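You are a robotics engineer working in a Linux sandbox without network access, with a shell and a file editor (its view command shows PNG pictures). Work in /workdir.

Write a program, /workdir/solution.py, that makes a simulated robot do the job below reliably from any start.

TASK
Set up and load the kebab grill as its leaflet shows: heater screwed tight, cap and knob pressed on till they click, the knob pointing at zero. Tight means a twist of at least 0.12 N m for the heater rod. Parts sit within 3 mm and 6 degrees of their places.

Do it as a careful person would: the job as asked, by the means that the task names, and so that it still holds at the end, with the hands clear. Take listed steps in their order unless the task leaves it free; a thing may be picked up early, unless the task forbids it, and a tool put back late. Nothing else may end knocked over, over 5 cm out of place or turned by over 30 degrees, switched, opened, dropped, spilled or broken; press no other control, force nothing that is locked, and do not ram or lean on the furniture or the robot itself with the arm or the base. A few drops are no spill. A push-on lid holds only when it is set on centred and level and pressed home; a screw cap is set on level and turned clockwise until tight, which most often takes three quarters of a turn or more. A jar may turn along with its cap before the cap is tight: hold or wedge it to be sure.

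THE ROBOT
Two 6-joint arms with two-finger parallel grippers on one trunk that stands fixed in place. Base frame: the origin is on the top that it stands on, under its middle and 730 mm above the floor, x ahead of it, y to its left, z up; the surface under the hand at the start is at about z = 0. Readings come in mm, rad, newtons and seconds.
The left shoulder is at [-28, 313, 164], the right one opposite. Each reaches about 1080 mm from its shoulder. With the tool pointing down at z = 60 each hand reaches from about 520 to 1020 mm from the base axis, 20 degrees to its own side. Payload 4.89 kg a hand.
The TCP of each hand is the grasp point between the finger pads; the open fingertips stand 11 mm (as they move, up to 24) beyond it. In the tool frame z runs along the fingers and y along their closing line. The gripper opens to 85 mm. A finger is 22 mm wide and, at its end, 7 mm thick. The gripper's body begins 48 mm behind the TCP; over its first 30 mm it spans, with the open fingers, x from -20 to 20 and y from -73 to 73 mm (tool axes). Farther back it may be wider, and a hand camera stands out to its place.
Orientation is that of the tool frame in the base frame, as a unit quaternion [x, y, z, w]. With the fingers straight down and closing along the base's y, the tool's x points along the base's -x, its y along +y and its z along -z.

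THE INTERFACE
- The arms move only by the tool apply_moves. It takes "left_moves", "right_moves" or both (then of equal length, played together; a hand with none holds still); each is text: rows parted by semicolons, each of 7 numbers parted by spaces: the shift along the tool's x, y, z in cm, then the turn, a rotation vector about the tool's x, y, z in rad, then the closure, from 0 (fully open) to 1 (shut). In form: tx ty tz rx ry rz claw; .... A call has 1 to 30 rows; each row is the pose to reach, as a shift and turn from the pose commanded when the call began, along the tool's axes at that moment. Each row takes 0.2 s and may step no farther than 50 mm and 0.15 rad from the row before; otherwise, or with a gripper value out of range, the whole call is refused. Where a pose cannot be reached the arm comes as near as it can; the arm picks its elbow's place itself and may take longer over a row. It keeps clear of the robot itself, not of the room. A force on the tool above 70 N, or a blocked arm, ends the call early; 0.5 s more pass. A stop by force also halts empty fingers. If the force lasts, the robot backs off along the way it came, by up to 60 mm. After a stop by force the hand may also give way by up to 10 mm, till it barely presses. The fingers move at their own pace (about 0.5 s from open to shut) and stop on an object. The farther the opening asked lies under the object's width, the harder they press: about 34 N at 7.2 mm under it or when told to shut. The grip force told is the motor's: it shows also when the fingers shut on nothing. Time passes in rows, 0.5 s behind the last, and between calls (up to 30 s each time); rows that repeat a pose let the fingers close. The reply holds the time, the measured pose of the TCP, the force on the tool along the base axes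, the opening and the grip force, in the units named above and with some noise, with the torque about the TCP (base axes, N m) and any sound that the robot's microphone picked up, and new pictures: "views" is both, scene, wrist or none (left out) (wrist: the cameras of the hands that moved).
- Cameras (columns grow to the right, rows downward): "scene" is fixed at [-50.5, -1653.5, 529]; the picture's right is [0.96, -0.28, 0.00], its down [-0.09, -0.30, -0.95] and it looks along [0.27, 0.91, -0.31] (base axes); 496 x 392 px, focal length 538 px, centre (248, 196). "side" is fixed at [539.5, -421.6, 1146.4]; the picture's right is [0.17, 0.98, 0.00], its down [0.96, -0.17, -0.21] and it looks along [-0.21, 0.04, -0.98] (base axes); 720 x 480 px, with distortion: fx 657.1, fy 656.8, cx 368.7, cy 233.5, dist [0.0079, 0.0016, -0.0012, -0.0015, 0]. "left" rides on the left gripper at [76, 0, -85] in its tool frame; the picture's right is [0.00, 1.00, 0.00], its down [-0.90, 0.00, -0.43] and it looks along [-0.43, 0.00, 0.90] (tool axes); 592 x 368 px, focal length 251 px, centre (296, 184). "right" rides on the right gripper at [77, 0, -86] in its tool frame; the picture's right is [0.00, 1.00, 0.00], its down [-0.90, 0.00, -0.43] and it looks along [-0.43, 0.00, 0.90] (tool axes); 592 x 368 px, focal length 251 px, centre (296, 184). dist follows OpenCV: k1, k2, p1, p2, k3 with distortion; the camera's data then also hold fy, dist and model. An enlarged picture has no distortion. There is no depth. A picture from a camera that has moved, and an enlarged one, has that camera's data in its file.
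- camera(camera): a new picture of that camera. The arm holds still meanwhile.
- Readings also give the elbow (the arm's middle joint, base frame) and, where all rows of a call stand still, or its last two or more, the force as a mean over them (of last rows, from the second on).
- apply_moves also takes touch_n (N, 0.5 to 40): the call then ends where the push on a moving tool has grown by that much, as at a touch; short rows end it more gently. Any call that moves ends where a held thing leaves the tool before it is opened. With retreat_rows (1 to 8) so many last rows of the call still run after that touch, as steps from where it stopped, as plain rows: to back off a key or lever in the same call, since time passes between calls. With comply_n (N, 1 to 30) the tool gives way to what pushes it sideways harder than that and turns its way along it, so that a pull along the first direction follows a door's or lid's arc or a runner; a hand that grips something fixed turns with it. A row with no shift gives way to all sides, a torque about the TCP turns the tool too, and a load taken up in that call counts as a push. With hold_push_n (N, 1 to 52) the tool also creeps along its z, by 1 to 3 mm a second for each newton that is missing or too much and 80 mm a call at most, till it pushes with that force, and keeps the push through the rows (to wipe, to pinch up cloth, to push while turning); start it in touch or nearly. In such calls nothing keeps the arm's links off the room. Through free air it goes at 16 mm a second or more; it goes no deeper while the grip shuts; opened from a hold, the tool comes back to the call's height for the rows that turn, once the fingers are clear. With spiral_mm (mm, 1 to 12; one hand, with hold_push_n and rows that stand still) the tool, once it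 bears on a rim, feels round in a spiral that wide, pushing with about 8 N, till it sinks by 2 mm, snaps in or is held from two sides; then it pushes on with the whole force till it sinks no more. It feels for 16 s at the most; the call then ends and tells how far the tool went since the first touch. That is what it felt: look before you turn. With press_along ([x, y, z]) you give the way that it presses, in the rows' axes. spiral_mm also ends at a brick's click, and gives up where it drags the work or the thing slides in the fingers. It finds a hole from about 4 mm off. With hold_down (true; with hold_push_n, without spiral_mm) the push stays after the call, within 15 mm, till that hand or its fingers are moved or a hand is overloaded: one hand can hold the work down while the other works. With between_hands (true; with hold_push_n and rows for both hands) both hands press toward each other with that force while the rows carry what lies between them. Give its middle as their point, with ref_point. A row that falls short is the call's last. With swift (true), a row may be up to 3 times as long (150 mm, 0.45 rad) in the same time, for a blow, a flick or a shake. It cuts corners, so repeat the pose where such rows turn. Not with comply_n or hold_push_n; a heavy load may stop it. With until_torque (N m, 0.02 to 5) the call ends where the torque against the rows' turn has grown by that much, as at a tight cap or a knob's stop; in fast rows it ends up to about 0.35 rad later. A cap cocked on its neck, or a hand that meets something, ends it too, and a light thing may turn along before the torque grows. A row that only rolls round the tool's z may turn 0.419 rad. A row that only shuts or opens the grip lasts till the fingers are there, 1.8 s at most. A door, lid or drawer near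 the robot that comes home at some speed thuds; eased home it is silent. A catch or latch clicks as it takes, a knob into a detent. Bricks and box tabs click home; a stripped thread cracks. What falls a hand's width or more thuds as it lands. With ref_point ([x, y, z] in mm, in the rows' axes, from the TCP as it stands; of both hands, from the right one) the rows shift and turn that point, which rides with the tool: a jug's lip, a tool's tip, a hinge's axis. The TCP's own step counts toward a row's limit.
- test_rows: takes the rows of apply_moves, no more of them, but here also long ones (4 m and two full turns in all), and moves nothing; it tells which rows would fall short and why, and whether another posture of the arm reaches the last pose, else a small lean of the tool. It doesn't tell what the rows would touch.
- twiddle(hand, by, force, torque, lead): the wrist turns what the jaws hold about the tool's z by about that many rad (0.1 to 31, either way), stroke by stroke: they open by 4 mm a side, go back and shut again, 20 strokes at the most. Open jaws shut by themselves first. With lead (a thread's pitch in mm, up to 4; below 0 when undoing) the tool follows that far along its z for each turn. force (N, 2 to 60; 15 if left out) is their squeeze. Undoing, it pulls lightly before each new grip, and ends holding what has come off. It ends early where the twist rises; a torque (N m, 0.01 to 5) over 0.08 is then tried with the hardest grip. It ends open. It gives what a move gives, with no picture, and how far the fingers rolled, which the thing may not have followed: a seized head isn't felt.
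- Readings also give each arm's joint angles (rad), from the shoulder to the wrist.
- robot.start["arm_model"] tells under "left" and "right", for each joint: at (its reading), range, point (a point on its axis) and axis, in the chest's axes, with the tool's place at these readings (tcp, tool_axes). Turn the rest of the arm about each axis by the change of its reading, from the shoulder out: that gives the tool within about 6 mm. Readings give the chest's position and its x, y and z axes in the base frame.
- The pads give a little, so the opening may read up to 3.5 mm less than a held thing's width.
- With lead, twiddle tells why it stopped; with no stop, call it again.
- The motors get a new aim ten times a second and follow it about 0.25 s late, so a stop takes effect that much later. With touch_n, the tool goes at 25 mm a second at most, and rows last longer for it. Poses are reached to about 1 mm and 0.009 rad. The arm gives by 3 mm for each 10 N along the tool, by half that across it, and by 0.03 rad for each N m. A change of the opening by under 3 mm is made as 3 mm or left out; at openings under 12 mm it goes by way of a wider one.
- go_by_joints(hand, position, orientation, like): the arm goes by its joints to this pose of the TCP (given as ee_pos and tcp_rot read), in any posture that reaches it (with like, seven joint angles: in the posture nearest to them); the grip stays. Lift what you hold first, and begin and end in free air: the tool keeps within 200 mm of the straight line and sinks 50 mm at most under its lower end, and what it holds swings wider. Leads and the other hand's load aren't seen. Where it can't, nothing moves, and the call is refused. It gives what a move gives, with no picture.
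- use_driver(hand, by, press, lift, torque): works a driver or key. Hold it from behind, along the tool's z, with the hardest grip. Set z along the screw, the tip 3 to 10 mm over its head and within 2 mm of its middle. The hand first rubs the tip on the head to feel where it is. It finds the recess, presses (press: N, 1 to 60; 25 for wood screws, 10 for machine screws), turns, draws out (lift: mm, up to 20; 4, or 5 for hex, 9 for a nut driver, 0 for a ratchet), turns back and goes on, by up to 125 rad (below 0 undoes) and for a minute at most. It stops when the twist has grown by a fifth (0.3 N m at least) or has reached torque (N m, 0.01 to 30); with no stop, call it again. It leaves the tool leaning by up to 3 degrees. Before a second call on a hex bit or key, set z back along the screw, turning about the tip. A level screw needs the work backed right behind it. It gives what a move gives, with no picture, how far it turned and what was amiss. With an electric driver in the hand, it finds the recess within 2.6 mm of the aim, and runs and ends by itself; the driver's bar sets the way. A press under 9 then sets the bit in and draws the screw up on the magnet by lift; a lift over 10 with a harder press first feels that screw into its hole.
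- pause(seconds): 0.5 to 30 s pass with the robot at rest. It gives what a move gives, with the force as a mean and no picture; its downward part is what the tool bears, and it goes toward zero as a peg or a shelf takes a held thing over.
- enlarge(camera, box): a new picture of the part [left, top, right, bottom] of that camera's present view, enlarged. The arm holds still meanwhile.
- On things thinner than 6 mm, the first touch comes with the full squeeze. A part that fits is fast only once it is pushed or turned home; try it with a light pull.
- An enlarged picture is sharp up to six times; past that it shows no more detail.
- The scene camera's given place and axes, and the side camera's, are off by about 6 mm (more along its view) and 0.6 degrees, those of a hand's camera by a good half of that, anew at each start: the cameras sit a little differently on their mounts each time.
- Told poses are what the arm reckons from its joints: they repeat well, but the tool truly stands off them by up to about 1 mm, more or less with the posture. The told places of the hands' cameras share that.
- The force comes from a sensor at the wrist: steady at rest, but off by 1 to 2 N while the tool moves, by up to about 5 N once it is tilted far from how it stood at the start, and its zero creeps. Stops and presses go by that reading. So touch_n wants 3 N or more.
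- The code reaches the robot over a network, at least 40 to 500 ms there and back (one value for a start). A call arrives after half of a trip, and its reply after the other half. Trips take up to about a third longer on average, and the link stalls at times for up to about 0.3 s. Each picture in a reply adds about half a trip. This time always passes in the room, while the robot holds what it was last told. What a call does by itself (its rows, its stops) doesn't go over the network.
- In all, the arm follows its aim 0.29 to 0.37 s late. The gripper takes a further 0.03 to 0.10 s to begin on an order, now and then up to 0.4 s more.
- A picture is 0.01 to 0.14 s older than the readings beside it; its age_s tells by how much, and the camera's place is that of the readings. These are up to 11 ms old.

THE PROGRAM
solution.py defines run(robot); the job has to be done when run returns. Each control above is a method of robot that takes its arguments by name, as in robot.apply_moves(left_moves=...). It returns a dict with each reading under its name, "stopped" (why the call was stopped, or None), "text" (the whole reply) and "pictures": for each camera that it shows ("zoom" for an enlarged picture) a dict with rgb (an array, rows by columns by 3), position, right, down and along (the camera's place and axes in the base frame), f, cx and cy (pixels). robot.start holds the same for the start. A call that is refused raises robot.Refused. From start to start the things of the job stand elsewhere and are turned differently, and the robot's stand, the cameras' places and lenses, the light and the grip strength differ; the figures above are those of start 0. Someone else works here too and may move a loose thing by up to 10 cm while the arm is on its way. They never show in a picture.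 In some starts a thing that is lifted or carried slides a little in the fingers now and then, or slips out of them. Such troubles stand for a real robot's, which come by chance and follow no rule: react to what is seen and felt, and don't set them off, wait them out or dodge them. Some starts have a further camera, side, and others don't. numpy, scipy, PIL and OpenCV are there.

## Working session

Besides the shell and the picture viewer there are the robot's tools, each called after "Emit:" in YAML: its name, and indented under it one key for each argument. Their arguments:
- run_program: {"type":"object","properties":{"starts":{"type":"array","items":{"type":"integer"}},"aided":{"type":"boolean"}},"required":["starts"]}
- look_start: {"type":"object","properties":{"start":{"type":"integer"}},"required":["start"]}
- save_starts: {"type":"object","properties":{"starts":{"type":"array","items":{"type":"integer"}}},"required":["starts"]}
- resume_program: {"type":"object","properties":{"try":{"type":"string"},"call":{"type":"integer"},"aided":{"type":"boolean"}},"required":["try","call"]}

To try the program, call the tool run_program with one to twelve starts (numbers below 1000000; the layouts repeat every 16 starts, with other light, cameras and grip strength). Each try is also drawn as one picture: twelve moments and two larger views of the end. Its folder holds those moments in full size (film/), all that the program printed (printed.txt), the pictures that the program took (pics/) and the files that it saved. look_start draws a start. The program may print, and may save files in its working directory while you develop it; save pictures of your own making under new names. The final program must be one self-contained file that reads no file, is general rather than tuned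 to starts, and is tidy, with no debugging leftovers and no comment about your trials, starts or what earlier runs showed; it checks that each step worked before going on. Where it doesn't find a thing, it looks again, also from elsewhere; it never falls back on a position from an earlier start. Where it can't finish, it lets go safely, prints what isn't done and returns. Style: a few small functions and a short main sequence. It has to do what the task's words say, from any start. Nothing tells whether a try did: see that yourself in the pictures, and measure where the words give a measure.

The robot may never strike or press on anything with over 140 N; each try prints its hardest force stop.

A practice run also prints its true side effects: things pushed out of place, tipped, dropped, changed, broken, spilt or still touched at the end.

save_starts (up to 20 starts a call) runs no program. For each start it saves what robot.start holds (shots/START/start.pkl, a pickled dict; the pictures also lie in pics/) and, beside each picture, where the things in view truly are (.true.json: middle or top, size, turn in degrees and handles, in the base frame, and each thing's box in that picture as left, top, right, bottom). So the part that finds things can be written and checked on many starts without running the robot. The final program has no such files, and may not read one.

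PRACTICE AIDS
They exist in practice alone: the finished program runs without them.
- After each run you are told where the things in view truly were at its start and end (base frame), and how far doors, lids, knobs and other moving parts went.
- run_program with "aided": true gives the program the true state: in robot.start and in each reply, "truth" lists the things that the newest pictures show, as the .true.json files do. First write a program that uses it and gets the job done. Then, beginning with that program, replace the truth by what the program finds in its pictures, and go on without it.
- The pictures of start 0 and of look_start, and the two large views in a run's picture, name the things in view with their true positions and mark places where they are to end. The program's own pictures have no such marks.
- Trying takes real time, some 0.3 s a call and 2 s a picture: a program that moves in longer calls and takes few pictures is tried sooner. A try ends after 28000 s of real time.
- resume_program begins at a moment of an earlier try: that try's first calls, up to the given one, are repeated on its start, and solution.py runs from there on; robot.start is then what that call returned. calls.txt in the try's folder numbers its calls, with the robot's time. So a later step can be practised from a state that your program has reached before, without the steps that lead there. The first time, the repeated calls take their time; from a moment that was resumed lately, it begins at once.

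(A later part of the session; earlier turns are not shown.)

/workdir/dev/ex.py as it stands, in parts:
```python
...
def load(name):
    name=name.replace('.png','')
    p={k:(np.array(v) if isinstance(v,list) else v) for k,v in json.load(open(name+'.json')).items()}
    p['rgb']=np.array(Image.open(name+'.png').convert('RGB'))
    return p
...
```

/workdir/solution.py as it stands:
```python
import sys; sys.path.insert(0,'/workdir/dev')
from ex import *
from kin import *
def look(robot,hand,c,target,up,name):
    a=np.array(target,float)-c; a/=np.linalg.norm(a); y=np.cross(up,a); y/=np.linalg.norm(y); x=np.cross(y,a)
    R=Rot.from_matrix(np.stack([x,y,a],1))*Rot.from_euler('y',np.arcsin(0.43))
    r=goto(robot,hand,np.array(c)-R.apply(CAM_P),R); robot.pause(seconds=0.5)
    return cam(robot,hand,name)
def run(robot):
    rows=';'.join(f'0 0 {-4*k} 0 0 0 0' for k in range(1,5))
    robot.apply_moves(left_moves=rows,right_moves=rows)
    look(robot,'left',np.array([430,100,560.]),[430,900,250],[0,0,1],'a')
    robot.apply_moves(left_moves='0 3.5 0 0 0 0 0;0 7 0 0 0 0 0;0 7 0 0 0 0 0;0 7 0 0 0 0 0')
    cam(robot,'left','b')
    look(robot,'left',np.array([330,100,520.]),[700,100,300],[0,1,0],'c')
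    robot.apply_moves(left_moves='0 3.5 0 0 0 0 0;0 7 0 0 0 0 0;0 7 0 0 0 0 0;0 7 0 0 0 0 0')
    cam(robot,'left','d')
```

View /workdir/tmp/m.png

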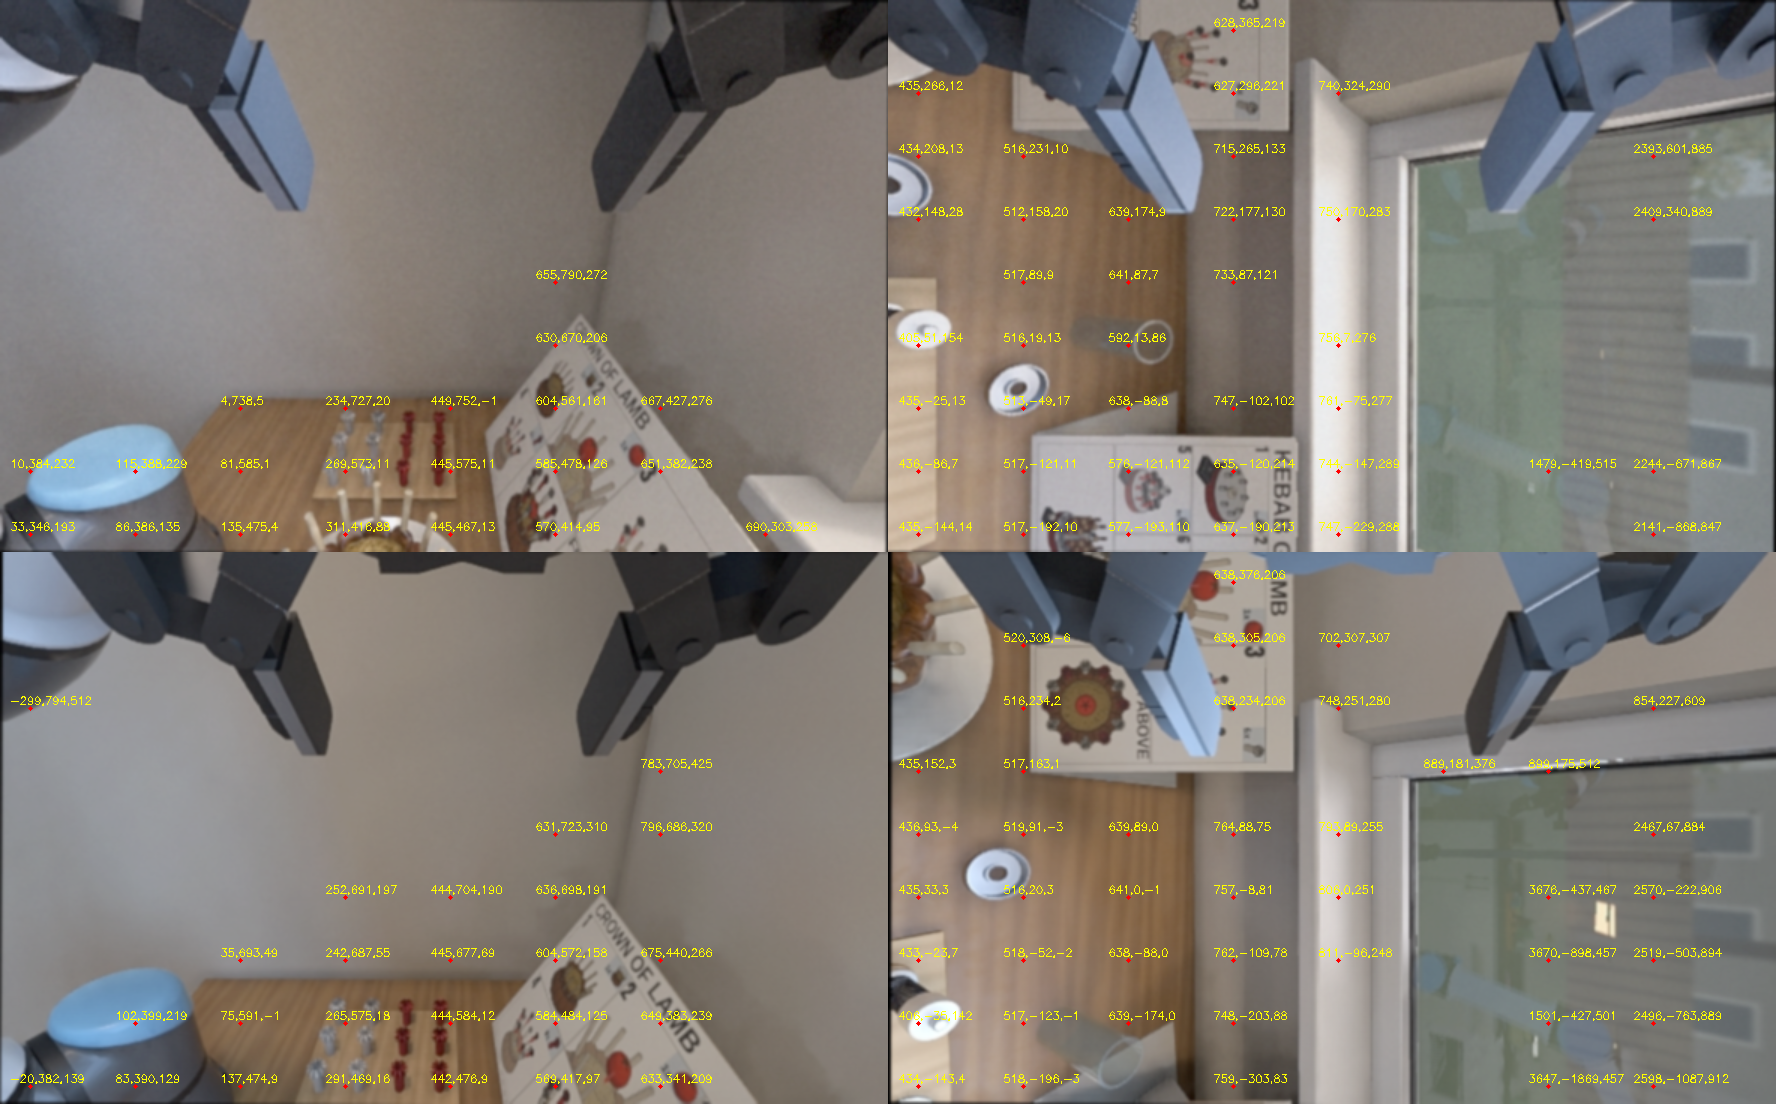

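```bash
mkdir -p /workdir/src; cd /workdir; cat > src/10_base.py <<'E'
"""Sets up and loads the kebab grill: heater, glass tube, cap, drip cups, skewers, knob.

Lengths are in mm, angles in rad, and a pose is a 4 x 4 matrix (or a stack of them) in the base frame.
"""
from dataclasses import dataclass
from itertools import product

import cv2
import numpy as np
from scipy import ndimage
from scipy.optimize import least_squares
from scipy.spatial.transform import Rotation

cv2.setNumThreads(1)
X, Y, Z = np.eye(3)
rad, norm, inv = np.radians, np.linalg.norm, np.linalg.inv
rng = np.random.default_rng(0)


class Trouble(Exception):
    """A step did not work, but may be tried again."""


# ---------------------------------------------------------------- geometry

def pose(axes=np.eye(3), place=(0, 0, 0)):
    axes, place = np.asarray(axes, float), np.asarray(place, float)
    T = np.zeros(np.broadcast_shapes(axes.shape[:-2], place.shape[:-1]) + (4, 4))
    T[..., :3, :3], T[..., :3, 3], T[..., 3, 3] = axes, place, 1
    return T


def shift(offset):
    return pose(place=offset)


def turn(axis, angle=1.0):
    vector = np.asarray(angle, float)[..., None] * axis
    return pose(Rotation.from_rotvec(vector.reshape(-1, 3)).as_matrix().reshape(vector.shape + (3,)))


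def at(T):
    return T[..., :3, 3]


def axis_of(T):
    return T[..., :3, 2]


def apply(T, points):
    return points @ np.swapaxes(T[..., :3, :3], -1, -2) + T[..., None, :3, 3]


def dot(a, b):
    return (a * b).sum(-1)


def unit(v):
    return v / (norm(v, axis=-1, keepdims=True) + 1e-9)


def pointing(axis, place=(0, 0, 0), towards=(0.0007, 0.0011, 1)):
    """The pose whose z is the given axis and whose x is nearest to `towards`."""
    z = unit(np.asarray(axis, float))
    y = unit(np.cross(z, towards))
    return pose(np.stack([np.cross(y, z), y, z], -1), place)


def rotvec(T):
    return Rotation.from_matrix(T[..., :3, :3]).as_rotvec()


def grid(*ranges):
    return np.stack(np.meshgrid(*ranges, indexing='ij'), -1).reshape(-1, len(ranges))


def circle(n):
    return np.arange(n) * 2 * np.pi / n


def cylinder(start, end, radius):
    return np.r_[start, end, radius]


def cylinder_distance(points, cylinders):
    """Distance from each point to the nearest of the solid cylinders."""
    start, end, radius = cylinders[:, :3], cylinders[:, 3:6], cylinders[:, 6]
    middle, axis, half = (start + end) / 2, unit(end - start), norm(end - start, axis=1) / 2
    along = points @ axis.T - dot(middle, axis)
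    squared = dot(points, points)[..., None] - 2 * points @ middle.T + dot(middle, middle) - along ** 2
    a, r = np.abs(along) - half, np.sqrt(np.maximum(squared, 0)) - radius
    return np.where((a > 0) & (r > 0), np.sqrt(a * a + r * r), np.maximum(a, r)).min(-1)


# ---------------------------------------------------------------- the robot's body

MIRROR = {'right': np.array([1, 1, 1]), 'left': np.array([1, -1, 1])}
SHOULDER = np.array([60, -420, 164.0])
UPPER, FORE, SIDEWAYS, WRIST, TOOL = 425, 392, 134, 100, 242
LIMITS = np.array([[-2.9, 2.9], [-1.6, 1.9], [0.25, 2.8], [-1.1, 4.7], [0.2, 2.9], [-3.0, 3.0]])
MAST = np.array([cylinder((12, 0, 0), (12, 0, 100), 48), cylinder((75, 0, 105), (-85, 0, 105), 32),
                 cylinder((14, 0, 110), (-180, 0, 860), 22), cylinder((-170, -130, 860), (-170, 130, 860), 90)])
CAMERA = pose([[0, -0.903, -0.43], [1, 0, 0], [0, -0.43, 0.903]], (77, 0, -86))
DOWN = turn(Y, np.pi)


def skeleton(side, q):
    """The arm's links as (start, end, radius), from the foot to the flange, and the tool's pose."""
    yaw, lean, bend, pitch, tilt, roll = np.moveaxis(np.asarray(q, float)[..., None], -2, 0)
    ahead = np.cos(yaw) * X + np.sin(yaw) * Y
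    side_way = np.cross(Z, ahead)

    def leaning(angle):
        return np.sin(angle) * ahead + np.cos(angle) * Z

    base = SHOULDER + 0 * ahead
    elbow = base + UPPER * leaning(lean)
    wrist = elbow + FORE * leaning(lean + bend)
    link = leaning(lean + bend - pitch + np.pi / 2)
    z = side_way * np.cos(tilt) - leaning(lean + bend - pitch) * np.sin(tilt)
    x = -link * np.cos(roll) - np.cross(z, link) * np.sin(roll)
    knee = wrist + SIDEWAYS * side_way
    head = knee + WRIST * link
    links = [(base - 164 * Z, base + 10 * Z, 70), (base + 50 * side_way, base + 150 * side_way, 66),
             (base + 138 * side_way, elbow + 138 * side_way, 54), (elbow + 150 * side_way, elbow + 10 * side_way, 68),
             (elbow + 7 * side_way, wrist + 7 * side_way, 48), (wrist - 20 * side_way, knee, 48),
             (knee - 22 * link, head, 48), (head - 22 * z, head + 85 * z, 46)]
    m = MIRROR[side]
    tool = pose(np.stack([x * m, np.cross(z * m, x * m), z * m], -1), (head + TOOL * z) * m)
    return [(a * m, b * m, r) for a, b, r in links], tool


def joints_for(side, T):
    """Joint angles that put the tool at these poses, in the arm's usual posture; NaN where there are none."""
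    m = MIRROR[side]
    x, z = T[..., :3, 0] * m, axis_of(T) * m
    head = at(T) * m - TOOL * z - SHOULDER
    with np.errstate(invalid='ignore', divide='ignore'):
        yaw = np.arctan2(head[..., 1], head[..., 0]) - np.arcsin(SIDEWAYS / np.hypot(head[..., 0], head[..., 1]))
        ahead = np.cos(yaw)[..., None] * X + np.sin(yaw)[..., None] * Y
        link = unit(np.cross(z, np.cross(Z, ahead)))
        out, up = dot(head - WRIST * link, ahead), dot(head - WRIST * link, Z)
        bend = np.arccos((out ** 2 + up ** 2 - UPPER ** 2 - FORE ** 2) / (2 * UPPER * FORE))
        lean = np.arctan2(out, up) - np.arctan2(FORE * np.sin(bend), UPPER + FORE * np.cos(bend))
        q = np.stack([yaw, lean, bend, lean + bend - np.arctan2(-link[..., 2], dot(link, ahead)),
                      np.arccos(dot(z, np.cross(Z, ahead))), np.arctan2(-dot(x, np.cross(z, link)), -dot(x, link))], -1)
    q = (q - LIMITS.mean(1) + np.pi) % (2 * np.pi) - np.pi + LIMITS.mean(1)
    return np.where(((q >= LIMITS[:, 0]) & (q <= LIMITS[:, 1])).all(-1, keepdims=True), q, np.nan)


def fingertip(opening):
    """How far the fingertips stand beyond the TCP."""
    return 24 - 13 * (min(opening, 85) / 85) ** 2.5


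def hand_spheres(opening):
    """Spheres (x, y, z, radius) that cover the gripper and its camera, in the tool's frame."""
    y, tip = opening / 2, fingertip(opening)
    outer = np.array([0, 53 + 11 * opening / 85, -62 - 24 * opening / 85, 16])
    finger = [(x, y + 3.3, tip - z, 3.5) for x in (-7.5, 0, 7.5) for z in (3.5, 11, 19, 28)]
    finger += [(x, y + 8, tip - z, 5.5) for x in (-3, 3) for z in (11, 20, 29)]
    finger += [(x, y + out, tip - z, 12) for x in (-6, 6) for out, z in ((10, 43), (22, 50))]
    finger += [outer, (outer + (0, y + 22, tip - 50, 20)) / 2, (0, 15 + y / 3, -62, 21), (0, 27, -85, 21)]
    body = [(0, 0, -122, 44), (-44, 0, -94, 22), (-44, 0, -110, 22), (81, 0, -100, 24), (55, 0, -118, 12)]
    return np.vstack([finger, np.multiply(finger, (1, -1, 1, 1)), body])


def link_spheres(links):
    """Spheres along the moving links: their centres, radii and link numbers."""
    spheres = [(a + (b - a) * t, r, k) for k, ((a, b, r), n) in enumerate(zip(links, (0, 3, 8, 3, 9, 4, 3, 4)))
               for t in np.linspace(0, 1, n)]
    centres, radii, numbers = zip(*spheres)
    return np.stack(centres, -2), np.array(radii, float), np.array(numbers)


def segment_distance(points, start, end):
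    span = (end - start)[..., None, :]
    offset = points - start[..., None, :]
    return norm(offset - np.clip(dot(offset, span) / dot(span, span), 0, 1)[..., None] * span, axis=-1)
E
cat > src/20_view.py <<'E'


# ---------------------------------------------------------------- pictures

class View:
    """A picture with its camera's pose; `hidden` marks the pixels that show the robot itself."""

    def __init__(self, picture, mount=np.eye(4), robot_spheres=()):
        axes = Rotation.from_matrix(np.stack([picture[k] for k in ('right', 'down', 'along')], -1)).as_matrix()
        self.told = pose(axes, picture['position'])
        self.T = self.told @ mount
        self.f, self.centre = picture['f'], np.array([picture['cx'], picture['cy']]) - 0.5
        self.rgb = picture['rgb']
        if picture.get('dist') is not None:
            K = np.array([[self.f, 0, self.centre[0]], [0, picture.get('fy', self.f), self.centre[1]], [0, 0, 1]])
            square = np.array([[self.f, 0, self.centre[0]], [0, self.f, self.centre[1]], [0, 0, 1]])
            self.rgb = cv2.undistort(self.rgb, K, np.array(picture['dist'], float), None, square)
        self.hidden = np.zeros(self.rgb.shape[:2], np.uint8)
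        self.cache = {}
        for sphere in robot_spheres:
            self.hide(sphere[:3], sphere[3])

    def hide(self, centre, radius):
        outline = apply(pointing(centre - at(self.T), centre) @ turn(Z, circle(12)), radius * X[None])[:, 0]
        if self.depth(outline).min() > 5:
            cv2.fillConvexPoly(self.hidden, self.project(outline).round().astype(np.int32), 1)

    def depth(self, points):
        return (points - at(self.T)) @ axis_of(self.T)

    def project(self, points):
        local = (points - at(self.T)) @ self.T[:3, :3]
        return self.centre + self.f * local[..., :2] / np.maximum(local[..., 2:], 1)

    def ray(self, pixels):
        """The lines of sight through these pixels, one unit deep."""
        return (pixels - self.centre) / self.f @ self.T[:3, :2].T + axis_of(self.T)


def sample(image, pixels, outside=0):
    """The image's values at these pixels, of any shape."""
    flat = np.asarray(pixels, np.float32).reshape(-1, 2)
    rows = np.resize(flat, (-(-len(flat) // 1024), 1024, 2))
    values = cv2.remap(image, rows, None, cv2.INTER_LINEAR, borderValue=(outside,) * 4)
    return values.reshape(rows.shape[0] * 1024, -1)[:len(flat)].reshape(pixels.shape[:-1] + image.shape[2:])


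def stereo(a, b, middle, near, far):
    """Surface points around `middle`, between two depths, from two views that were taken side by side."""
    if (at(b.T) - at(a.T)) @ a.T[:3, 0] < 0:
        a, b = b, a
    base = at(b.T) - at(a.T)
    axes = pointing(base, towards=axis_of(a.T))[:3, :3] @ [[0, 0, 1], [0, -1, 0], [1, 0, 0]]
    least = int(a.f * norm(base) / far)
    count = (int(a.f * norm(base) / near) - least) // 16 * 16 + 16
    local = (middle - at(a.T)) @ axes
    height, width = a.hidden.shape
    pixels = grid(np.arange(height) - height / 2, np.arange(-count, width) - width / 2)[:, ::-1].reshape(height, -1, 2)
    rays = (pixels / a.f + local[:2] / local[2]) @ axes[:, :2].T + axes[:, 2]
    seen = [view.project(at(view.T) + 1000 * (rays - offset / a.f * axes[:, 0])) for view, offset in ((a, 0), (b, least))]
    images = [cv2.GaussianBlur(sample(view.rgb, p), (0, 0), 0.8) for view, p in zip((a, b), seen)]
    matcher = cv2.StereoSGBM_create(0, count, 5, P1=600, P2=4000, disp12MaxDiff=1, preFilterCap=31, uniquenessRatio=10,
                                    speckleWindowSize=200, speckleRange=1, mode=cv2.STEREO_SGBM_MODE_SGBM_3WAY)
    disparity = matcher.compute(*images) / 16
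    points = at(a.T) + rays * (a.f * norm(base) / (np.maximum(disparity, 1) + least))[..., None]
    good = (disparity > 1) & (disparity < count - 2)
    for view in (a, b):
        good &= sample(view.hidden, view.project(points), 1) == 0
    return points[good]
E
cat > src/40_arm.py <<'E'


# ---------------------------------------------------------------- the room and the arms

class Relief:
    """Heights over a grid of cells, and the distance from them."""

    def __init__(self, heights, corner, cell, reach):
        self.heights, self.corner, self.cell = heights, np.r_[corner, 0], cell
        levels = np.arange(0, heights.max() + reach + cell, cell)
        flat = np.stack([cv2.distanceTransform(np.uint8(heights < z), cv2.DIST_L2, 5) for z in levels])
        flat = np.minimum(flat, reach / cell + 1) ** 2
        squared = flat.copy()
        for k in range(1, int(reach / cell) + 1):
            np.minimum(squared[k:], flat[:-k] + k * k, out=squared[k:])
        self.field = np.moveaxis((np.sqrt(squared) - 0.5) * cell, 0, -1)
        self.reach = reach

    def distance(self, points):
        cells = np.moveaxis((points - self.corner) / self.cell, -1, 0)
        distance = ndimage.map_coordinates(self.field, cells, order=1, cval=self.reach)
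        return np.where(distance < self.reach - self.cell, distance, 1e3)

    def height(self, points):
        cells = np.moveaxis((points - self.corner)[..., :2] / self.cell, -1, 0)
        return ndimage.map_coordinates(self.heights, cells, order=0, cval=1e3)


class Arm:
    """One arm: its state, its camera, and its moves."""

    def __init__(self, world, side):
        self.world, self.side = world, side
        self.mount = np.eye(4)
        self.load = np.zeros((0, 4))
        self.closure = 0.0
        self.base = SHOULDER * MIRROR[side]

    def read(self, name):
        return np.array(self.world.readings[f'{self.side}_{name}'])

    @property
    def T(self):
        return pose(Rotation.from_quat(self.read('tcp_rot')).as_matrix(), self.read('ee_pos'))

    @property
    def q(self):
        return np.delete(self.read('joint angles'), 2)

    @property
    def other(self):
        return next(arm for arm in self.world.arms if arm is not self)

    def spheres(self):
        centres, radii, _ = link_spheres(skeleton(self.side, self.q)[0])
        hand = hand_spheres(self.read('opening'))
        return np.vstack([np.c_[centres, radii], np.c_[apply(self.T, hand[:, :3]), hand[:, 3]]])

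    def cylinders(self):
        links, tool = skeleton(self.side, self.q)
        links.append((at(tool) - 110 * axis_of(tool), at(tool) - 10 * axis_of(tool), 100))
        return np.array([cylinder(a - 0.7 * r * unit(b - a), b + 0.7 * r * unit(b - a), r) for a, b, r in links])

    def clearance(self, q, distance, opening=None, load=None):
        """How far the arm, its hand and its load keep from the robot and from all that `distance` knows."""
        q = np.asarray(q).reshape(-1, 6)
        result, valid = np.full(len(q), -1e3), np.isfinite(q).all(1)
        hand = hand_spheres(self.read('opening') if opening is None else opening)
        hand = np.vstack([hand, self.load if load is None else load])
        for chunk in np.array_split(np.flatnonzero(valid), valid.sum() // 200 + 1) if valid.any() else ():
            links, tool = skeleton(self.side, q[chunk])
            centres, radii, numbers = link_spheres(links)
            centres = np.concatenate([centres, apply(tool, hand[:, :3])], 1)
            radii, numbers = np.r_[radii, hand[:, 3]], np.r_[numbers, np.full(len(hand), 8)]
            gaps = [(distance(centres) - radii).min(1)]
            for k, first in ((0, 4), (1, 5), (2, 5), (4, 7)):
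                a, b, r = links[k]
                gaps.append((segment_distance(centres[:, numbers >= first], a, b) - radii[numbers >= first]).min(1) - r)
            head = (at(tool) - TOOL * axis_of(tool) - self.base) * MIRROR[self.side]
            gaps.append(head[:, 0] * np.cos(q[chunk, 0]) + head[:, 1] * np.sin(q[chunk, 0]) - 40)
            result[chunk] = np.min(gaps, 0)
        return result

    def move(self, targets, **options):
        """Plays tool poses as rows; the grip stays as self.closure says."""
        steps = inv(self.T) @ np.asarray(targets)
        return self.play(np.c_[at(steps) / 10, rotvec(steps)], **options)

    def play(self, rows, **options):
        text = ';'.join(' '.join(f'{v:.4f}' for v in (*row, self.closure)) for row in rows)
        return self.world.call('apply_moves', **{f'{self.side}_moves': text}, **options)

    def follow(self, path, speed=32):
        """Goes along a path of joint angles, easing in and out."""
        for start, end in zip(path, path[1:]):
            tools = skeleton(self.side, np.linspace(start, end, 40))[1]
            steps = inv(tools[:-1]) @ tools[1:]
            pace = max(norm(at(steps), axis=1).max() / speed, norm(rotvec(steps), axis=1).max() / 0.12)
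            count = int(39 * max(pace, np.abs(end - start).max() / 39 / 0.14)) + 3
            weights = np.minimum(np.minimum(np.arange(count) + 1, np.arange(count, 0, -1)) / 2.5, 1)
            tools = skeleton(self.side, start + (end - start) * (np.cumsum(weights) / weights.sum())[:, None])[1]
            for rows in np.array_split(tools, (count + 29) // 30):
                reply = self.move(rows)
                if reply['stopped'] or norm(at(self.T) - at(rows[-1])) > 12:
                    raise Trouble(f"the {self.side} arm was held up: {reply['stopped']}")

    def route(self, goal, distance, margin=14):
        """A path of joint angles to the goal that keeps clear: straight if possible, else by two random trees."""
        start = self.q
        ends = self.clearance([start, goal], distance)

        def free(a, b):
            q = np.linspace(a, b, int(np.abs(b - a) @ (700, 700, 600, 400, 400, 200) / 18) + 2)
            near = [ends[k] - 1 + 50 * np.abs(q - end).max(1) for k, end in enumerate((start, goal))]
            return (self.clearance(q, distance) >= np.minimum(margin, np.minimum(*near))).all()

        trees = [[(start,)], [(goal,)]]
        path = [start, goal] if free(start, goal) else None
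        for k in range(1500):
            if path:
                break
            grown, other = trees[k % 2], trees[1 - k % 2]
            aim = np.clip(start + (goal - start) * rng.random() + rng.normal(size=6) * (0.5 + k / 600), *LIMITS.T)
            branch = min(grown, key=lambda b: norm(b[-1] - aim))
            q = branch[-1] + (aim - branch[-1]) * min(1, rng.uniform(0.15, 0.8) / norm(aim - branch[-1]))
            if free(branch[-1], q):
                grown.append(branch + (q,))
                meeting = min(other, key=lambda b: norm(b[-1] - q))
                if free(q, meeting[-1]):
                    path = list(grown[-1] + meeting[::-1])[::-1 if k % 2 else 1]
        if not path:
            raise Trouble(f'no free way for the {self.side} arm')
        short = [0]
        while short[-1] < len(path) - 1:
            i = short[-1]
            short.append(next(j for j in range(len(path) - 1, i, -1) if j == i + 1 or free(path[i], path[j])))
        return [path[i] for i in short]

    def travel(self, goal):
        self.follow(self.route(goal, self.world.obstacles(self)))

    def glide(self, target, step=20, **options):
        """Moves the tool in a straight line."""
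        whole = inv(self.T) @ target
        count = int(max(norm(at(whole)) / step, norm(rotvec(whole)) / 0.08)) + 1
        share = np.linspace(0, 1, min(count, 30) + 1)[1:, None]
        return self.play(share * np.r_[at(whole) / 10, rotvec(whole)], **options)

    def grip(self, opening):
        self.closure = float(np.clip(1 - opening / 85, 0, 1))
        return self.play(np.zeros((1, 6)))

    def photo(self, middle=None, width=None):
        """A view from the hand's camera: all of it, or enlarged to a field of this width around a point."""
        if middle is None:
            picture = self.world.call('camera', camera=self.side)['pictures'][self.side]
        else:
            wide = self.world.wide[self.side]
            local = apply(inv(self.T @ CAMERA @ self.mount), middle[None])[0]
            size = np.array(wide['rgb'].shape[1::-1])
            half = size / size[0] * np.clip(width * wide['f'] / local[2], size[0] / 6, size[0]) / 2
            centre = np.clip((wide['cx'], wide['cy']) + wide['f'] * local[:2] / local[2], half, size - half)
            box = np.r_[centre - half, centre + half].round().astype(int).tolist()
            picture = self.world.call('enlarge', camera=self.side, box=box)['pictures']['zoom']
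        return View(picture, self.mount, self.world.robot_spheres())
E
```

```text
(no output)
```

```bash
cd /workdir; cat > src/50_world.py <<'E'


class World:
    """The robot, and all that it knows of the table."""

    def __init__(self, robot):
        self.robot, self.readings = robot, dict(robot.start)
        self.wide = dict(robot.start['pictures'])
        self.arms = [Arm(self, 'left'), Arm(self, 'right')]
        self.parts, self.clouds = [], []
        self.room = None
        self.bounds = np.array([[-420, -1300], [720, 560]], float)

    def call(self, name, **arguments):
        try:
            reply = getattr(self.robot, name)(**arguments)
        except self.robot.Refused as refusal:
            raise Trouble(f'{name} was refused: {refusal}')
        self.readings.update(reply)
        return reply

    def robot_spheres(self):
        return np.vstack([arm.spheres() for arm in self.arms])

    def obstacles(self, arm, without=(), floor=None):
        """The distance function of all that this arm has to keep clear of."""
        solids = np.vstack([MAST, arm.other.cylinders()] + [p.solids() for p in self.parts if p not in without])

        def distance(points):
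            inside = np.minimum(points[..., :2] - self.bounds[0], self.bounds[1] - points[..., :2]).min(-1)
            gaps = [inside, cylinder_distance(points, solids), points[..., 2]]
            return np.min(gaps + [relief.distance(points) for relief in (self.room, floor) if relief], 0)
        return distance

    def look(self, middle, distance, width, arms=None, base=60, slants=(0, 18, 36), across=None, wide=False):
        """Takes a hand's camera to where it sees a point well; gives that arm and the views from two places."""
        options = []
        for arm in arms or self.arms:
            angles = grid(rad(slants), circle(8), circle(12))
            angles = angles[(angles[:, 0] > 0) | (angles[:, 1] == 0)]
            sight = (turn(Z, angles[:, 1]) @ turn(Y, angles[:, 0]) @ turn(Z, angles[:, 2] - angles[:, 1])
                     @ DOWN @ shift(-distance * Z))
            tools = np.stack([shift(middle) @ sight @ shift(s * base / 2 * X) @ turn(X, -rad(11)) @ inv(CAMERA)
                              for s in (-1, 1)], 1)
            q = joints_for(arm.side, tools)
            cost = 6 * angles[:, 0] + 0.5 * np.abs(q[:, 0] - arm.q) @ (1, 1, 1, 0.5, 0.5, 0.3)
            if across is not None:
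                cost += 8 * (1 - np.abs(sight[:, :3, 0] @ across))
            cost[~(np.abs(q[:, 0] - q[:, 1]).max(1) < 0.7)] = np.inf
            options += [(cost[k], arm, q[k]) for k in np.flatnonzero(np.isfinite(cost))]
        for _, arm, q in sorted(options, key=lambda option: option[0]):
            if arm.clearance(q, self.obstacles(arm), 85).min() > 15 and self.in_sight(arm, q, middle):
                break
        else:
            raise Trouble('no place to look from')
        arm.grip(85) if arm.closure else None
        views = []
        for k in range(2):
            arm.follow([arm.q, q[1]]) if k else arm.travel(q[0])
            self.call('pause', seconds=0.5)
            views += [arm.photo()] * wide + [arm.photo(middle, width)] if wide else [arm.photo(middle, width)]
        return arm, views

    def in_sight(self, arm, q, middle):
        links, tools = skeleton(arm.side, q)
        line = middle + (at(tools @ CAMERA)[:, None] - middle) * np.linspace(0.2, 0.9, 12)[:, None]
        own = min((segment_distance(line, a, b) - r).min() for a, b, r in links[:6])
        return min(own, cylinder_distance(line, np.vstack([MAST, arm.other.cylinders()])).min()) > 20


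def folded(yaw):
    """Joint angles that keep an arm up and out of the way."""
    return np.array([yaw, -0.15, 1.15, 1.0, np.pi / 2, yaw])
E
cat > dev/build.sh <<'E'
#!/bin/bash
# usage: build.sh [extra files...]  -> solution.py
cd /workdir; cat src/[0-8]*.py "$@" > solution.py; cat src/[0-8]*.py > dev/lib.py
E
chmod +x dev/build.sh
cat > dev/m_survey.py <<'E'

import pickle, time
def run(robot):
    gy=[t for t in robot.start['truth'] if t['name']=='grill base'][0]['centre'][1]
    w=World(robot); out={}
    for arm in w.arms:
        arm.glide(shift(100*Z)@arm.T, 30)
    for arm in w.arms:
        arm.travel(folded(arm.q[0]))
    w.call('pause',seconds=0.5)
    out['first']=[arm.photo() for arm in w.arms]
    w.room=Relief(np.full((100,250),300.),(-200,-1400),10,80); w.room.heights[:]=300
    h=np.full((100,250),300.); c=grid(np.arange(100)*10-200,np.arange(250)*10-1400).reshape(100,250,2)
    for a in w.arms: h[norm(c-a.base[:2],axis=-1)<290]=0
    w.room=Relief(h,(-200,-1400),10,80)
    far=w.arms[0] if gy+300<0 else w.arms[1]
    for k,dy in enumerate((390,130,-130,-390)):
        arms=[far] if dy>0 else [w.arms[1]]
        if dy==-130 and far.side=='left': far.travel(folded(0.3))
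        if k==0 and far.side=='right': w.arms[0].travel(folded(-0.2))
        try:
            t=time.time()
            arm,v=w.look(np.array([320,gy+dy,0.]),560,740,arms,base=70,across=X,wide=True)
            out[k]=(arm.side,v); print(k,arm.side,arm.q.round(2),at(v[0].T).round(),round(time.time()-t,1))
        except Trouble as e: print(k,e)
    for v in out['first']+sum([out[k][1] for k in range(4) if k in out],[]): pass
    pickle.dump({k:([x.__dict__ for x in v] if k=='first' else (v[0],[x.__dict__ for x in v[1]])) for k,v in out.items()},open('views.pkl','wb'))
E
dev/build.sh dev/m_survey.py
cat > tmp/t.py <<'E'
import sys; sys.path.insert(0,'/workdir/dev')
from lib import *; import pickle
np.set_printoptions(precision=3,suppress=True)
for s in (0,5,10,12):
    d=pickle.load(open(f'shots/{s}/start.pkl','rb'))
    class R: start=d
    w=World(R)
    for a in w.arms:
        print(at(inv(a.T)@View(d['pictures'][a.side]).T), rotvec(inv(a.T@CAMERA)@View(d['pictures'][a.side]).T), joints_for(a.side,a.T)-a.q, a.clearance([a.q,folded(a.q[0])],w.obstacles(a)))
E
python3 tmp/t.py
```

```text
[ 76.498   0.953 -85.6  ] [ 0.    -0.002  0.   ] [ 0.    -0.     0.001  0.001 -0.     0.001] [68.219 39.396]
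[ 77.9     1.227 -86.503] [-0.001 -0.001 -0.001] [ 0.002  0.001  0.    -0.001  0.     0.002] [68.219 68.221]
[ 76.8   0.4 -86.6] [-0.001  0.002  0.   ] [-0.001 -0.     0.001  0.001 -0.    -0.001] [68.219 42.549]
[ 77.1     0.973 -86.498] [ 0.     0.001 -0.   ] [ 0.002 -0.    -0.001  0.001 -0.001  0.002] [68.219 68.221]
[ 76.8  -0.9 -86.6] [0.001 0.    0.   ] [ 0.     0.001  0.    -0.001 -0.     0.   ] [68.219 41.186]
[ 76.2  -0.9 -86.1] [0.002 0.    0.001] [ 0.     0.001  0.     0.001 -0.    -0.002] [68.219 68.221]
[ 77.226  -0.274 -86.854] [-0.     0.001 -0.001] [ 0.001  0.     0.001 -0.     0.001 -0.001] [68.241 51.116]
[ 77.4  -1.  -86.4] [-0.     0.002 -0.001] [-0.001 -0.     0.001  0.    -0.    -0.001] [ 0.582 68.221]
```

Emit:
run_program:
  starts: [1,2,3,7]
  aided: true

```text
start 1: the program ran to its end; ended at 51 s after 41 calls; force stops 0; side effects: none; picture: runs/010_start1/film.png
truly, at the start (base frame, mm): grill base middle [356.0, 7.0, 38.0], turned -90.0 degrees; drip cup middle [245.0, 162.0, 19.0], turned 90.0 degrees; lamb skewer middle [167.0, -260.0, 15.0], turned -24.0 degrees; drip cup middle [321.0, 163.0, 19.0], turned 90.0 degrees; lamb skewer middle [212.0, -437.0, 15.0], turned -59.0 degrees; drip cup middle [339.0, 379.0, 19.0], turned -158.0 degrees; lamb skewer middle [401.0, -158.0, 15.0], turned -39.0 degrees; drip cup middle [347.0, 485.0, 9.0], turned 110.0 degrees; lamb skewer middle [415.0, -388.0, 15.0], turned 141.0 degrees; drip cup middle [244.0, 305.0, 19.0], turned 90.0 degrees; lamb skewer middle [173.0, -8.0, 15.0], turned 149.0 degrees; drip cup middle [330.0, 236.0, 19.0], turned -86.0 degrees; lamb skewer middle [467.0, -197.0, 15.0], turned -48.0 degrees; drip cup middle [218.0, 400.0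, 19.0], turned -134.0 degrees; lamb skewer middle [163.0, -121.0, 15.0], turned -53.0 degrees; drip cup middle [111.0, 289.0, 9.0], turned -179.0 degrees
truly, at the end (base frame, mm): grill base middle [356.0, 7.0, 38.0], turned -90.0 degrees; drip cup middle [245.0, 162.0, 19.0], turned 90.0 degrees; lamb skewer middle [167.0, -260.0, 15.0], turned -24.0 degrees; drip cup middle [321.0, 163.0, 19.0], turned 90.0 degrees; lamb skewer middle [212.0, -437.0, 15.0], turned -59.0 degrees; drip cup middle [339.0, 379.0, 19.0], turned -158.0 degrees; lamb skewer middle [401.0, -158.0, 15.0], turned -39.0 degrees; drip cup middle [347.0, 485.0, 9.0], turned 110.0 degrees; lamb skewer middle [415.0, -388.0, 15.0], turned 141.0 degrees; drip cup middle [244.0, 305.0, 19.0], turned 90.0 degrees; lamb skewer middle [173.0, -8.0, 15.0], turned 149.0 degrees; drip cup middle [330.0, 236.0, 19.0], turned -86.0 degrees; lamb skewer middle [467.0, -197.0, 15.0], turned -48.0 degrees; drip cup middle [218.0, 400.0, 19.0], turned -134.0 degrees; lamb skewer middle [163.0, -121.0, 15.0], turned -53.0 degrees; drip cup middle [111.0, 289.0, 9.0], turned -179.0 degrees
0 right [0.8  0.18 1.39 2.   1.2  2.46] [285. 225. 534.] 5.6
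1 right [0.73 0.08 1.26 1.51 1.39 2.32] [285. 137. 560.] 4.1
2 right [ 0.78 -0.05  1.31  1.07  1.75 -0.78] [ 356. -122.  560.] 5.9
3 right [ 0.08 -0.54  1.68  1.12  1.83 -1.49] [ 355. -383.  559.] 4.5

start 2: the program ran to its end; ended at 56 s after 40 calls; force stops 0; side effects: none; picture: runs/010_start2/film.png
truly, at the start (base frame, mm): grill base middle [343.0, -395.0, 38.0], turned -90.0 degrees; drip cup middle [527.0, -42.0, 9.0], turned -68.0 degrees; lamb skewer middle [403.0, -654.0, 15.0], turned -58.0 degrees; drip cup middle [318.0, -211.0, 19.0], turned 171.0 degrees; lamb skewer middle [352.0, -853.0, 15.0], turned 175.0 degrees; drip cup middle [163.0, -201.0, 9.0], turned -67.0 degrees; lamb skewer middle [227.0, -607.0, 29.0], turned 75.0 degrees; drip cup middle [73.0, -84.0, 9.0], turned 143.0 degrees; lamb skewer middle [148.0, -593.0, 15.0], turned -30.0 degrees; drip cup middle [237.0, -82.0, 19.0], turned 90.0 degrees; lamb skewer middle [401.0, -609.0, 15.0], turned -71.0 degrees; drip cup middle [444.0, 95.0, 9.0], turned 4.0 degrees; lamb skewer middle [153.0, -752.0, 15.0], turned -143.0 degrees; drip cup middle [181.0, 15.0, 14.0], turned 4.0 degrees; lamb skewer middle [163.0, -819.0, 15.0], turned 59.0 degrees; drip cup middle [313.0, -11.0, 19.0], turned 90.0 degrees
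truly, at the end (base frame, mm): grill base middle [343.0, -395.0, 38.0], turned -90.0 degrees; drip cup middle [527.0, -42.0, 9.0], turned -68.0 degrees; lamb skewer middle [403.0, -654.0, 15.0], turned -58.0 degrees; drip cup middle [318.0, -211.0, 19.0], turned 171.0 degrees; lamb skewer middle [352.0, -853.0, 15.0], turned 175.0 degrees; drip cup middle [163.0, -201.0, 9.0], turned -67.0 degrees; lamb skewer middle [227.0, -607.0, 29.0], turned 75.0 degrees; drip cup middle [73.0, -84.0, 9.0], turned 143.0 degrees; lamb skewer middle [148.0, -593.0, 15.0], turned -30.0 degrees; drip cup middle [237.0, -82.0, 19.0], turned 90.0 degrees; lamb skewer middle [401.0, -609.0, 15.0], turned -71.0 degrees; drip cup middle [444.0, 95.0, 9.0], turned 4.0 degrees; lamb skewer middle [153.0, -752.0, 15.0], turned -143.0 degrees; drip cup middle [181.0, 15.0, 14.0], turned 4.0 degrees; lamb skewer middle [163.0, -819.0, 15.0], turned 59.0 degrees; drip cup middle [313.0, -11.0, 19.0], turned 90.0 degrees
0 left [ 0.59 -0.27  1.57  1.44  1.36  2.18] [354.  -5. 561.] 5.6
1 left [0.97 0.29 1.02 1.53 1.43 2.56] [ 353. -265.  560.] 5.9
2 right [-1.01 -0.29  1.49  0.99  1.44  0.55] [ 286. -527.  561.] 5.3
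3 right [-1.26  0.2   1.03  0.98  1.49  0.3 ] [ 284. -786.  560.] 5.1

start 3: the program ran to its end; ended at 62 s after 40 calls; force stops 0; side effects: none; picture: runs/010_start3/film.png
truly, at the start (base frame, mm): grill base middle [342.0, -495.0, 38.0], turned -90.0 degrees; drip cup middle [237.0, -325.0, 19.0], turned 90.0 degrees; lamb skewer middle [165.0, -597.0, 16.0], turned 65.0 degrees; drip cup middle [313.0, -325.0, 19.0], turned 90.0 degrees; lamb skewer middle [482.0, -733.0, 15.0], turned -18.0 degrees; drip cup middle [94.0, -279.0, 9.0], turned -2.0 degrees; lamb skewer middle [153.0, -748.0, 15.0], turned -66.0 degrees; drip cup middle [328.0, -233.0, 19.0], turned -152.0 degrees; lamb skewer middle [307.0, -764.0, 25.0], turned -91.0 degrees; drip cup middle [227.0, -196.0, 19.0], turned -97.0 degrees; lamb skewer middle [200.0, -936.0, 16.0], turned 121.0 degrees; drip cup middle [62.0, -164.0, 9.0], turned -47.0 degrees; lamb skewer middle [373.0, -709.0, 21.0], turned -96.0 degrees; drip cup middle [307.0, -119.0, 19.0], turned -96.0 degrees; lamb skewer middle [166.0, -539.0, 15.0], turned -111.0 degrees; drip cup middle [403.0, -16.0, 9.0], turned 111.0 degrees
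truly, at the end (base frame, mm): grill base middle [342.0, -495.0, 38.0], turned -90.0 degrees; drip cup middle [237.0, -325.0, 19.0], turned 90.0 degrees; lamb skewer middle [165.0, -597.0, 16.0], turned 65.0 degrees; drip cup middle [313.0, -325.0, 19.0], turned 90.0 degrees; lamb skewer middle [482.0, -733.0, 15.0], turned -18.0 degrees; drip cup middle [94.0, -279.0, 9.0], turned -2.0 degrees; lamb skewer middle [153.0, -748.0, 15.0], turned -66.0 degrees; drip cup middle [328.0, -233.0, 19.0], turned -152.0 degrees; lamb skewer middle [307.0, -764.0, 25.0], turned -91.0 degrees; drip cup middle [227.0, -196.0, 19.0], turned -97.0 degrees; lamb skewer middle [200.0, -936.0, 16.0], turned 121.0 degrees; drip cup middle [62.0, -164.0, 9.0], turned -47.0 degrees; lamb skewer middle [373.0, -709.0, 21.0], turned -96.0 degrees; drip cup middle [307.0, -119.0, 19.0], turned -96.0 degrees; lamb skewer middle [166.0, -539.0, 15.0], turned -111.0 degrees; drip cup middle [403.0, -16.0, 9.0], turned 111.0 degrees
0 left [ 0.78 -0.07  1.42  1.53  1.39  2.36] [ 355. -104.  560.] 6.4
1 left [0.85 0.04 1.56 2.04 1.21 2.5 ] [ 355. -191.  533.] 5.7
2 right [-1.14 -0.13  1.36  1.    1.46  0.43] [ 285. -624.  560.] 6.2
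3 right [-1.31  0.44  0.69  0.89  1.5   0.26] [ 285. -885.  561.] 5.7

start 7: the program ran to its end; ended at 44 s after 40 calls; force stops 0; side effects: none; picture: runs/010_start7/film.png
truly, at the start (base frame, mm): grill base middle [349.0, -499.0, 38.0], turned -89.0 degrees; drip cup middle [237.0, -325.0, 19.0], turned 90.0 degrees; lamb skewer middle [162.0, -908.0, 15.0], turned -98.0 degrees; lamb skewer middle [225.0, -781.0, 29.0], turned 142.0 degrees; drip cup middle [333.0, -22.0, 9.0], turned 110.0 degrees; lamb skewer middle [365.0, -830.0, 15.0], turned 173.0 degrees; drip cup middle [317.0, -198.0, 19.0], turned -27.0 degrees; lamb skewer middle [176.0, -754.0, 32.0], turned 120.0 degrees; drip cup middle [528.0, -137.0, 9.0], turned -79.0 degrees; lamb skewer middle [361.0, -726.0, 21.0], turned -45.0 degrees; drip cup middle [460.0, -43.0, 9.0], turned -16.0 degrees; lamb skewer middle [118.0, -707.0, 15.0], turned 20.0 degrees; drip cup middle [211.0, -140.0, 19.0], turned 148.0 degrees; lamb skewer middle [430.0, -726.0, 15.0], turned -23.0 degrees; drip cup middle [333.0, -100.0, 19.0], turned -3.0 degrees; lamb skewer middle [207.0, -611.0, 15.0], turned 125.0 degrees
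truly, at the end (base frame, mm): grill base middle [349.0, -499.0, 38.0], turned -89.0 degrees; drip cup middle [237.0, -325.0, 19.0], turned 90.0 degrees; lamb skewer middle [162.0, -908.0, 15.0], turned -98.0 degrees; drip cup middle [332.0, -340.0, 19.0], turned 94.0 degrees; lamb skewer middle [225.0, -781.0, 29.0], turned 142.0 degrees; drip cup middle [333.0, -22.0, 9.0], turned 110.0 degrees; lamb skewer middle [365.0, -830.0, 15.0], turned 173.0 degrees; drip cup middle [317.0, -198.0, 19.0], turned -27.0 degrees; lamb skewer middle [176.0, -754.0, 32.0], turned 120.0 degrees; drip cup middle [528.0, -137.0, 9.0], turned -79.0 degrees; lamb skewer middle [361.0, -726.0, 21.0], turned -45.0 degrees; drip cup middle [460.0, -43.0, 9.0], turned -16.0 degrees; lamb skewer middle [118.0, -707.0, 15.0], turned 20.0 degrees; drip cup middle [211.0, -140.0, 19.0], turned 148.0 degrees; lamb skewer middle [430.0, -726.0, 15.0], turned -23.0 degrees; drip cup middle [333.0, -100.0, 19.0], turned -3.0 degrees
0 left [ 0.79 -0.06  1.42  1.53  1.39  2.38] [ 356. -108.  561.] 4.6
1 left [0.86 0.04 1.55 2.05 1.22 2.52] [ 356. -196.  532.] 3.9
2 right [-1.14 -0.12  1.36  1.01  1.46  0.42] [ 286. -629.  561.] 4.6
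3 right [-1.31  0.46  0.65  0.87  1.51  0.26] [ 287. -889.  560.] 4.0
```

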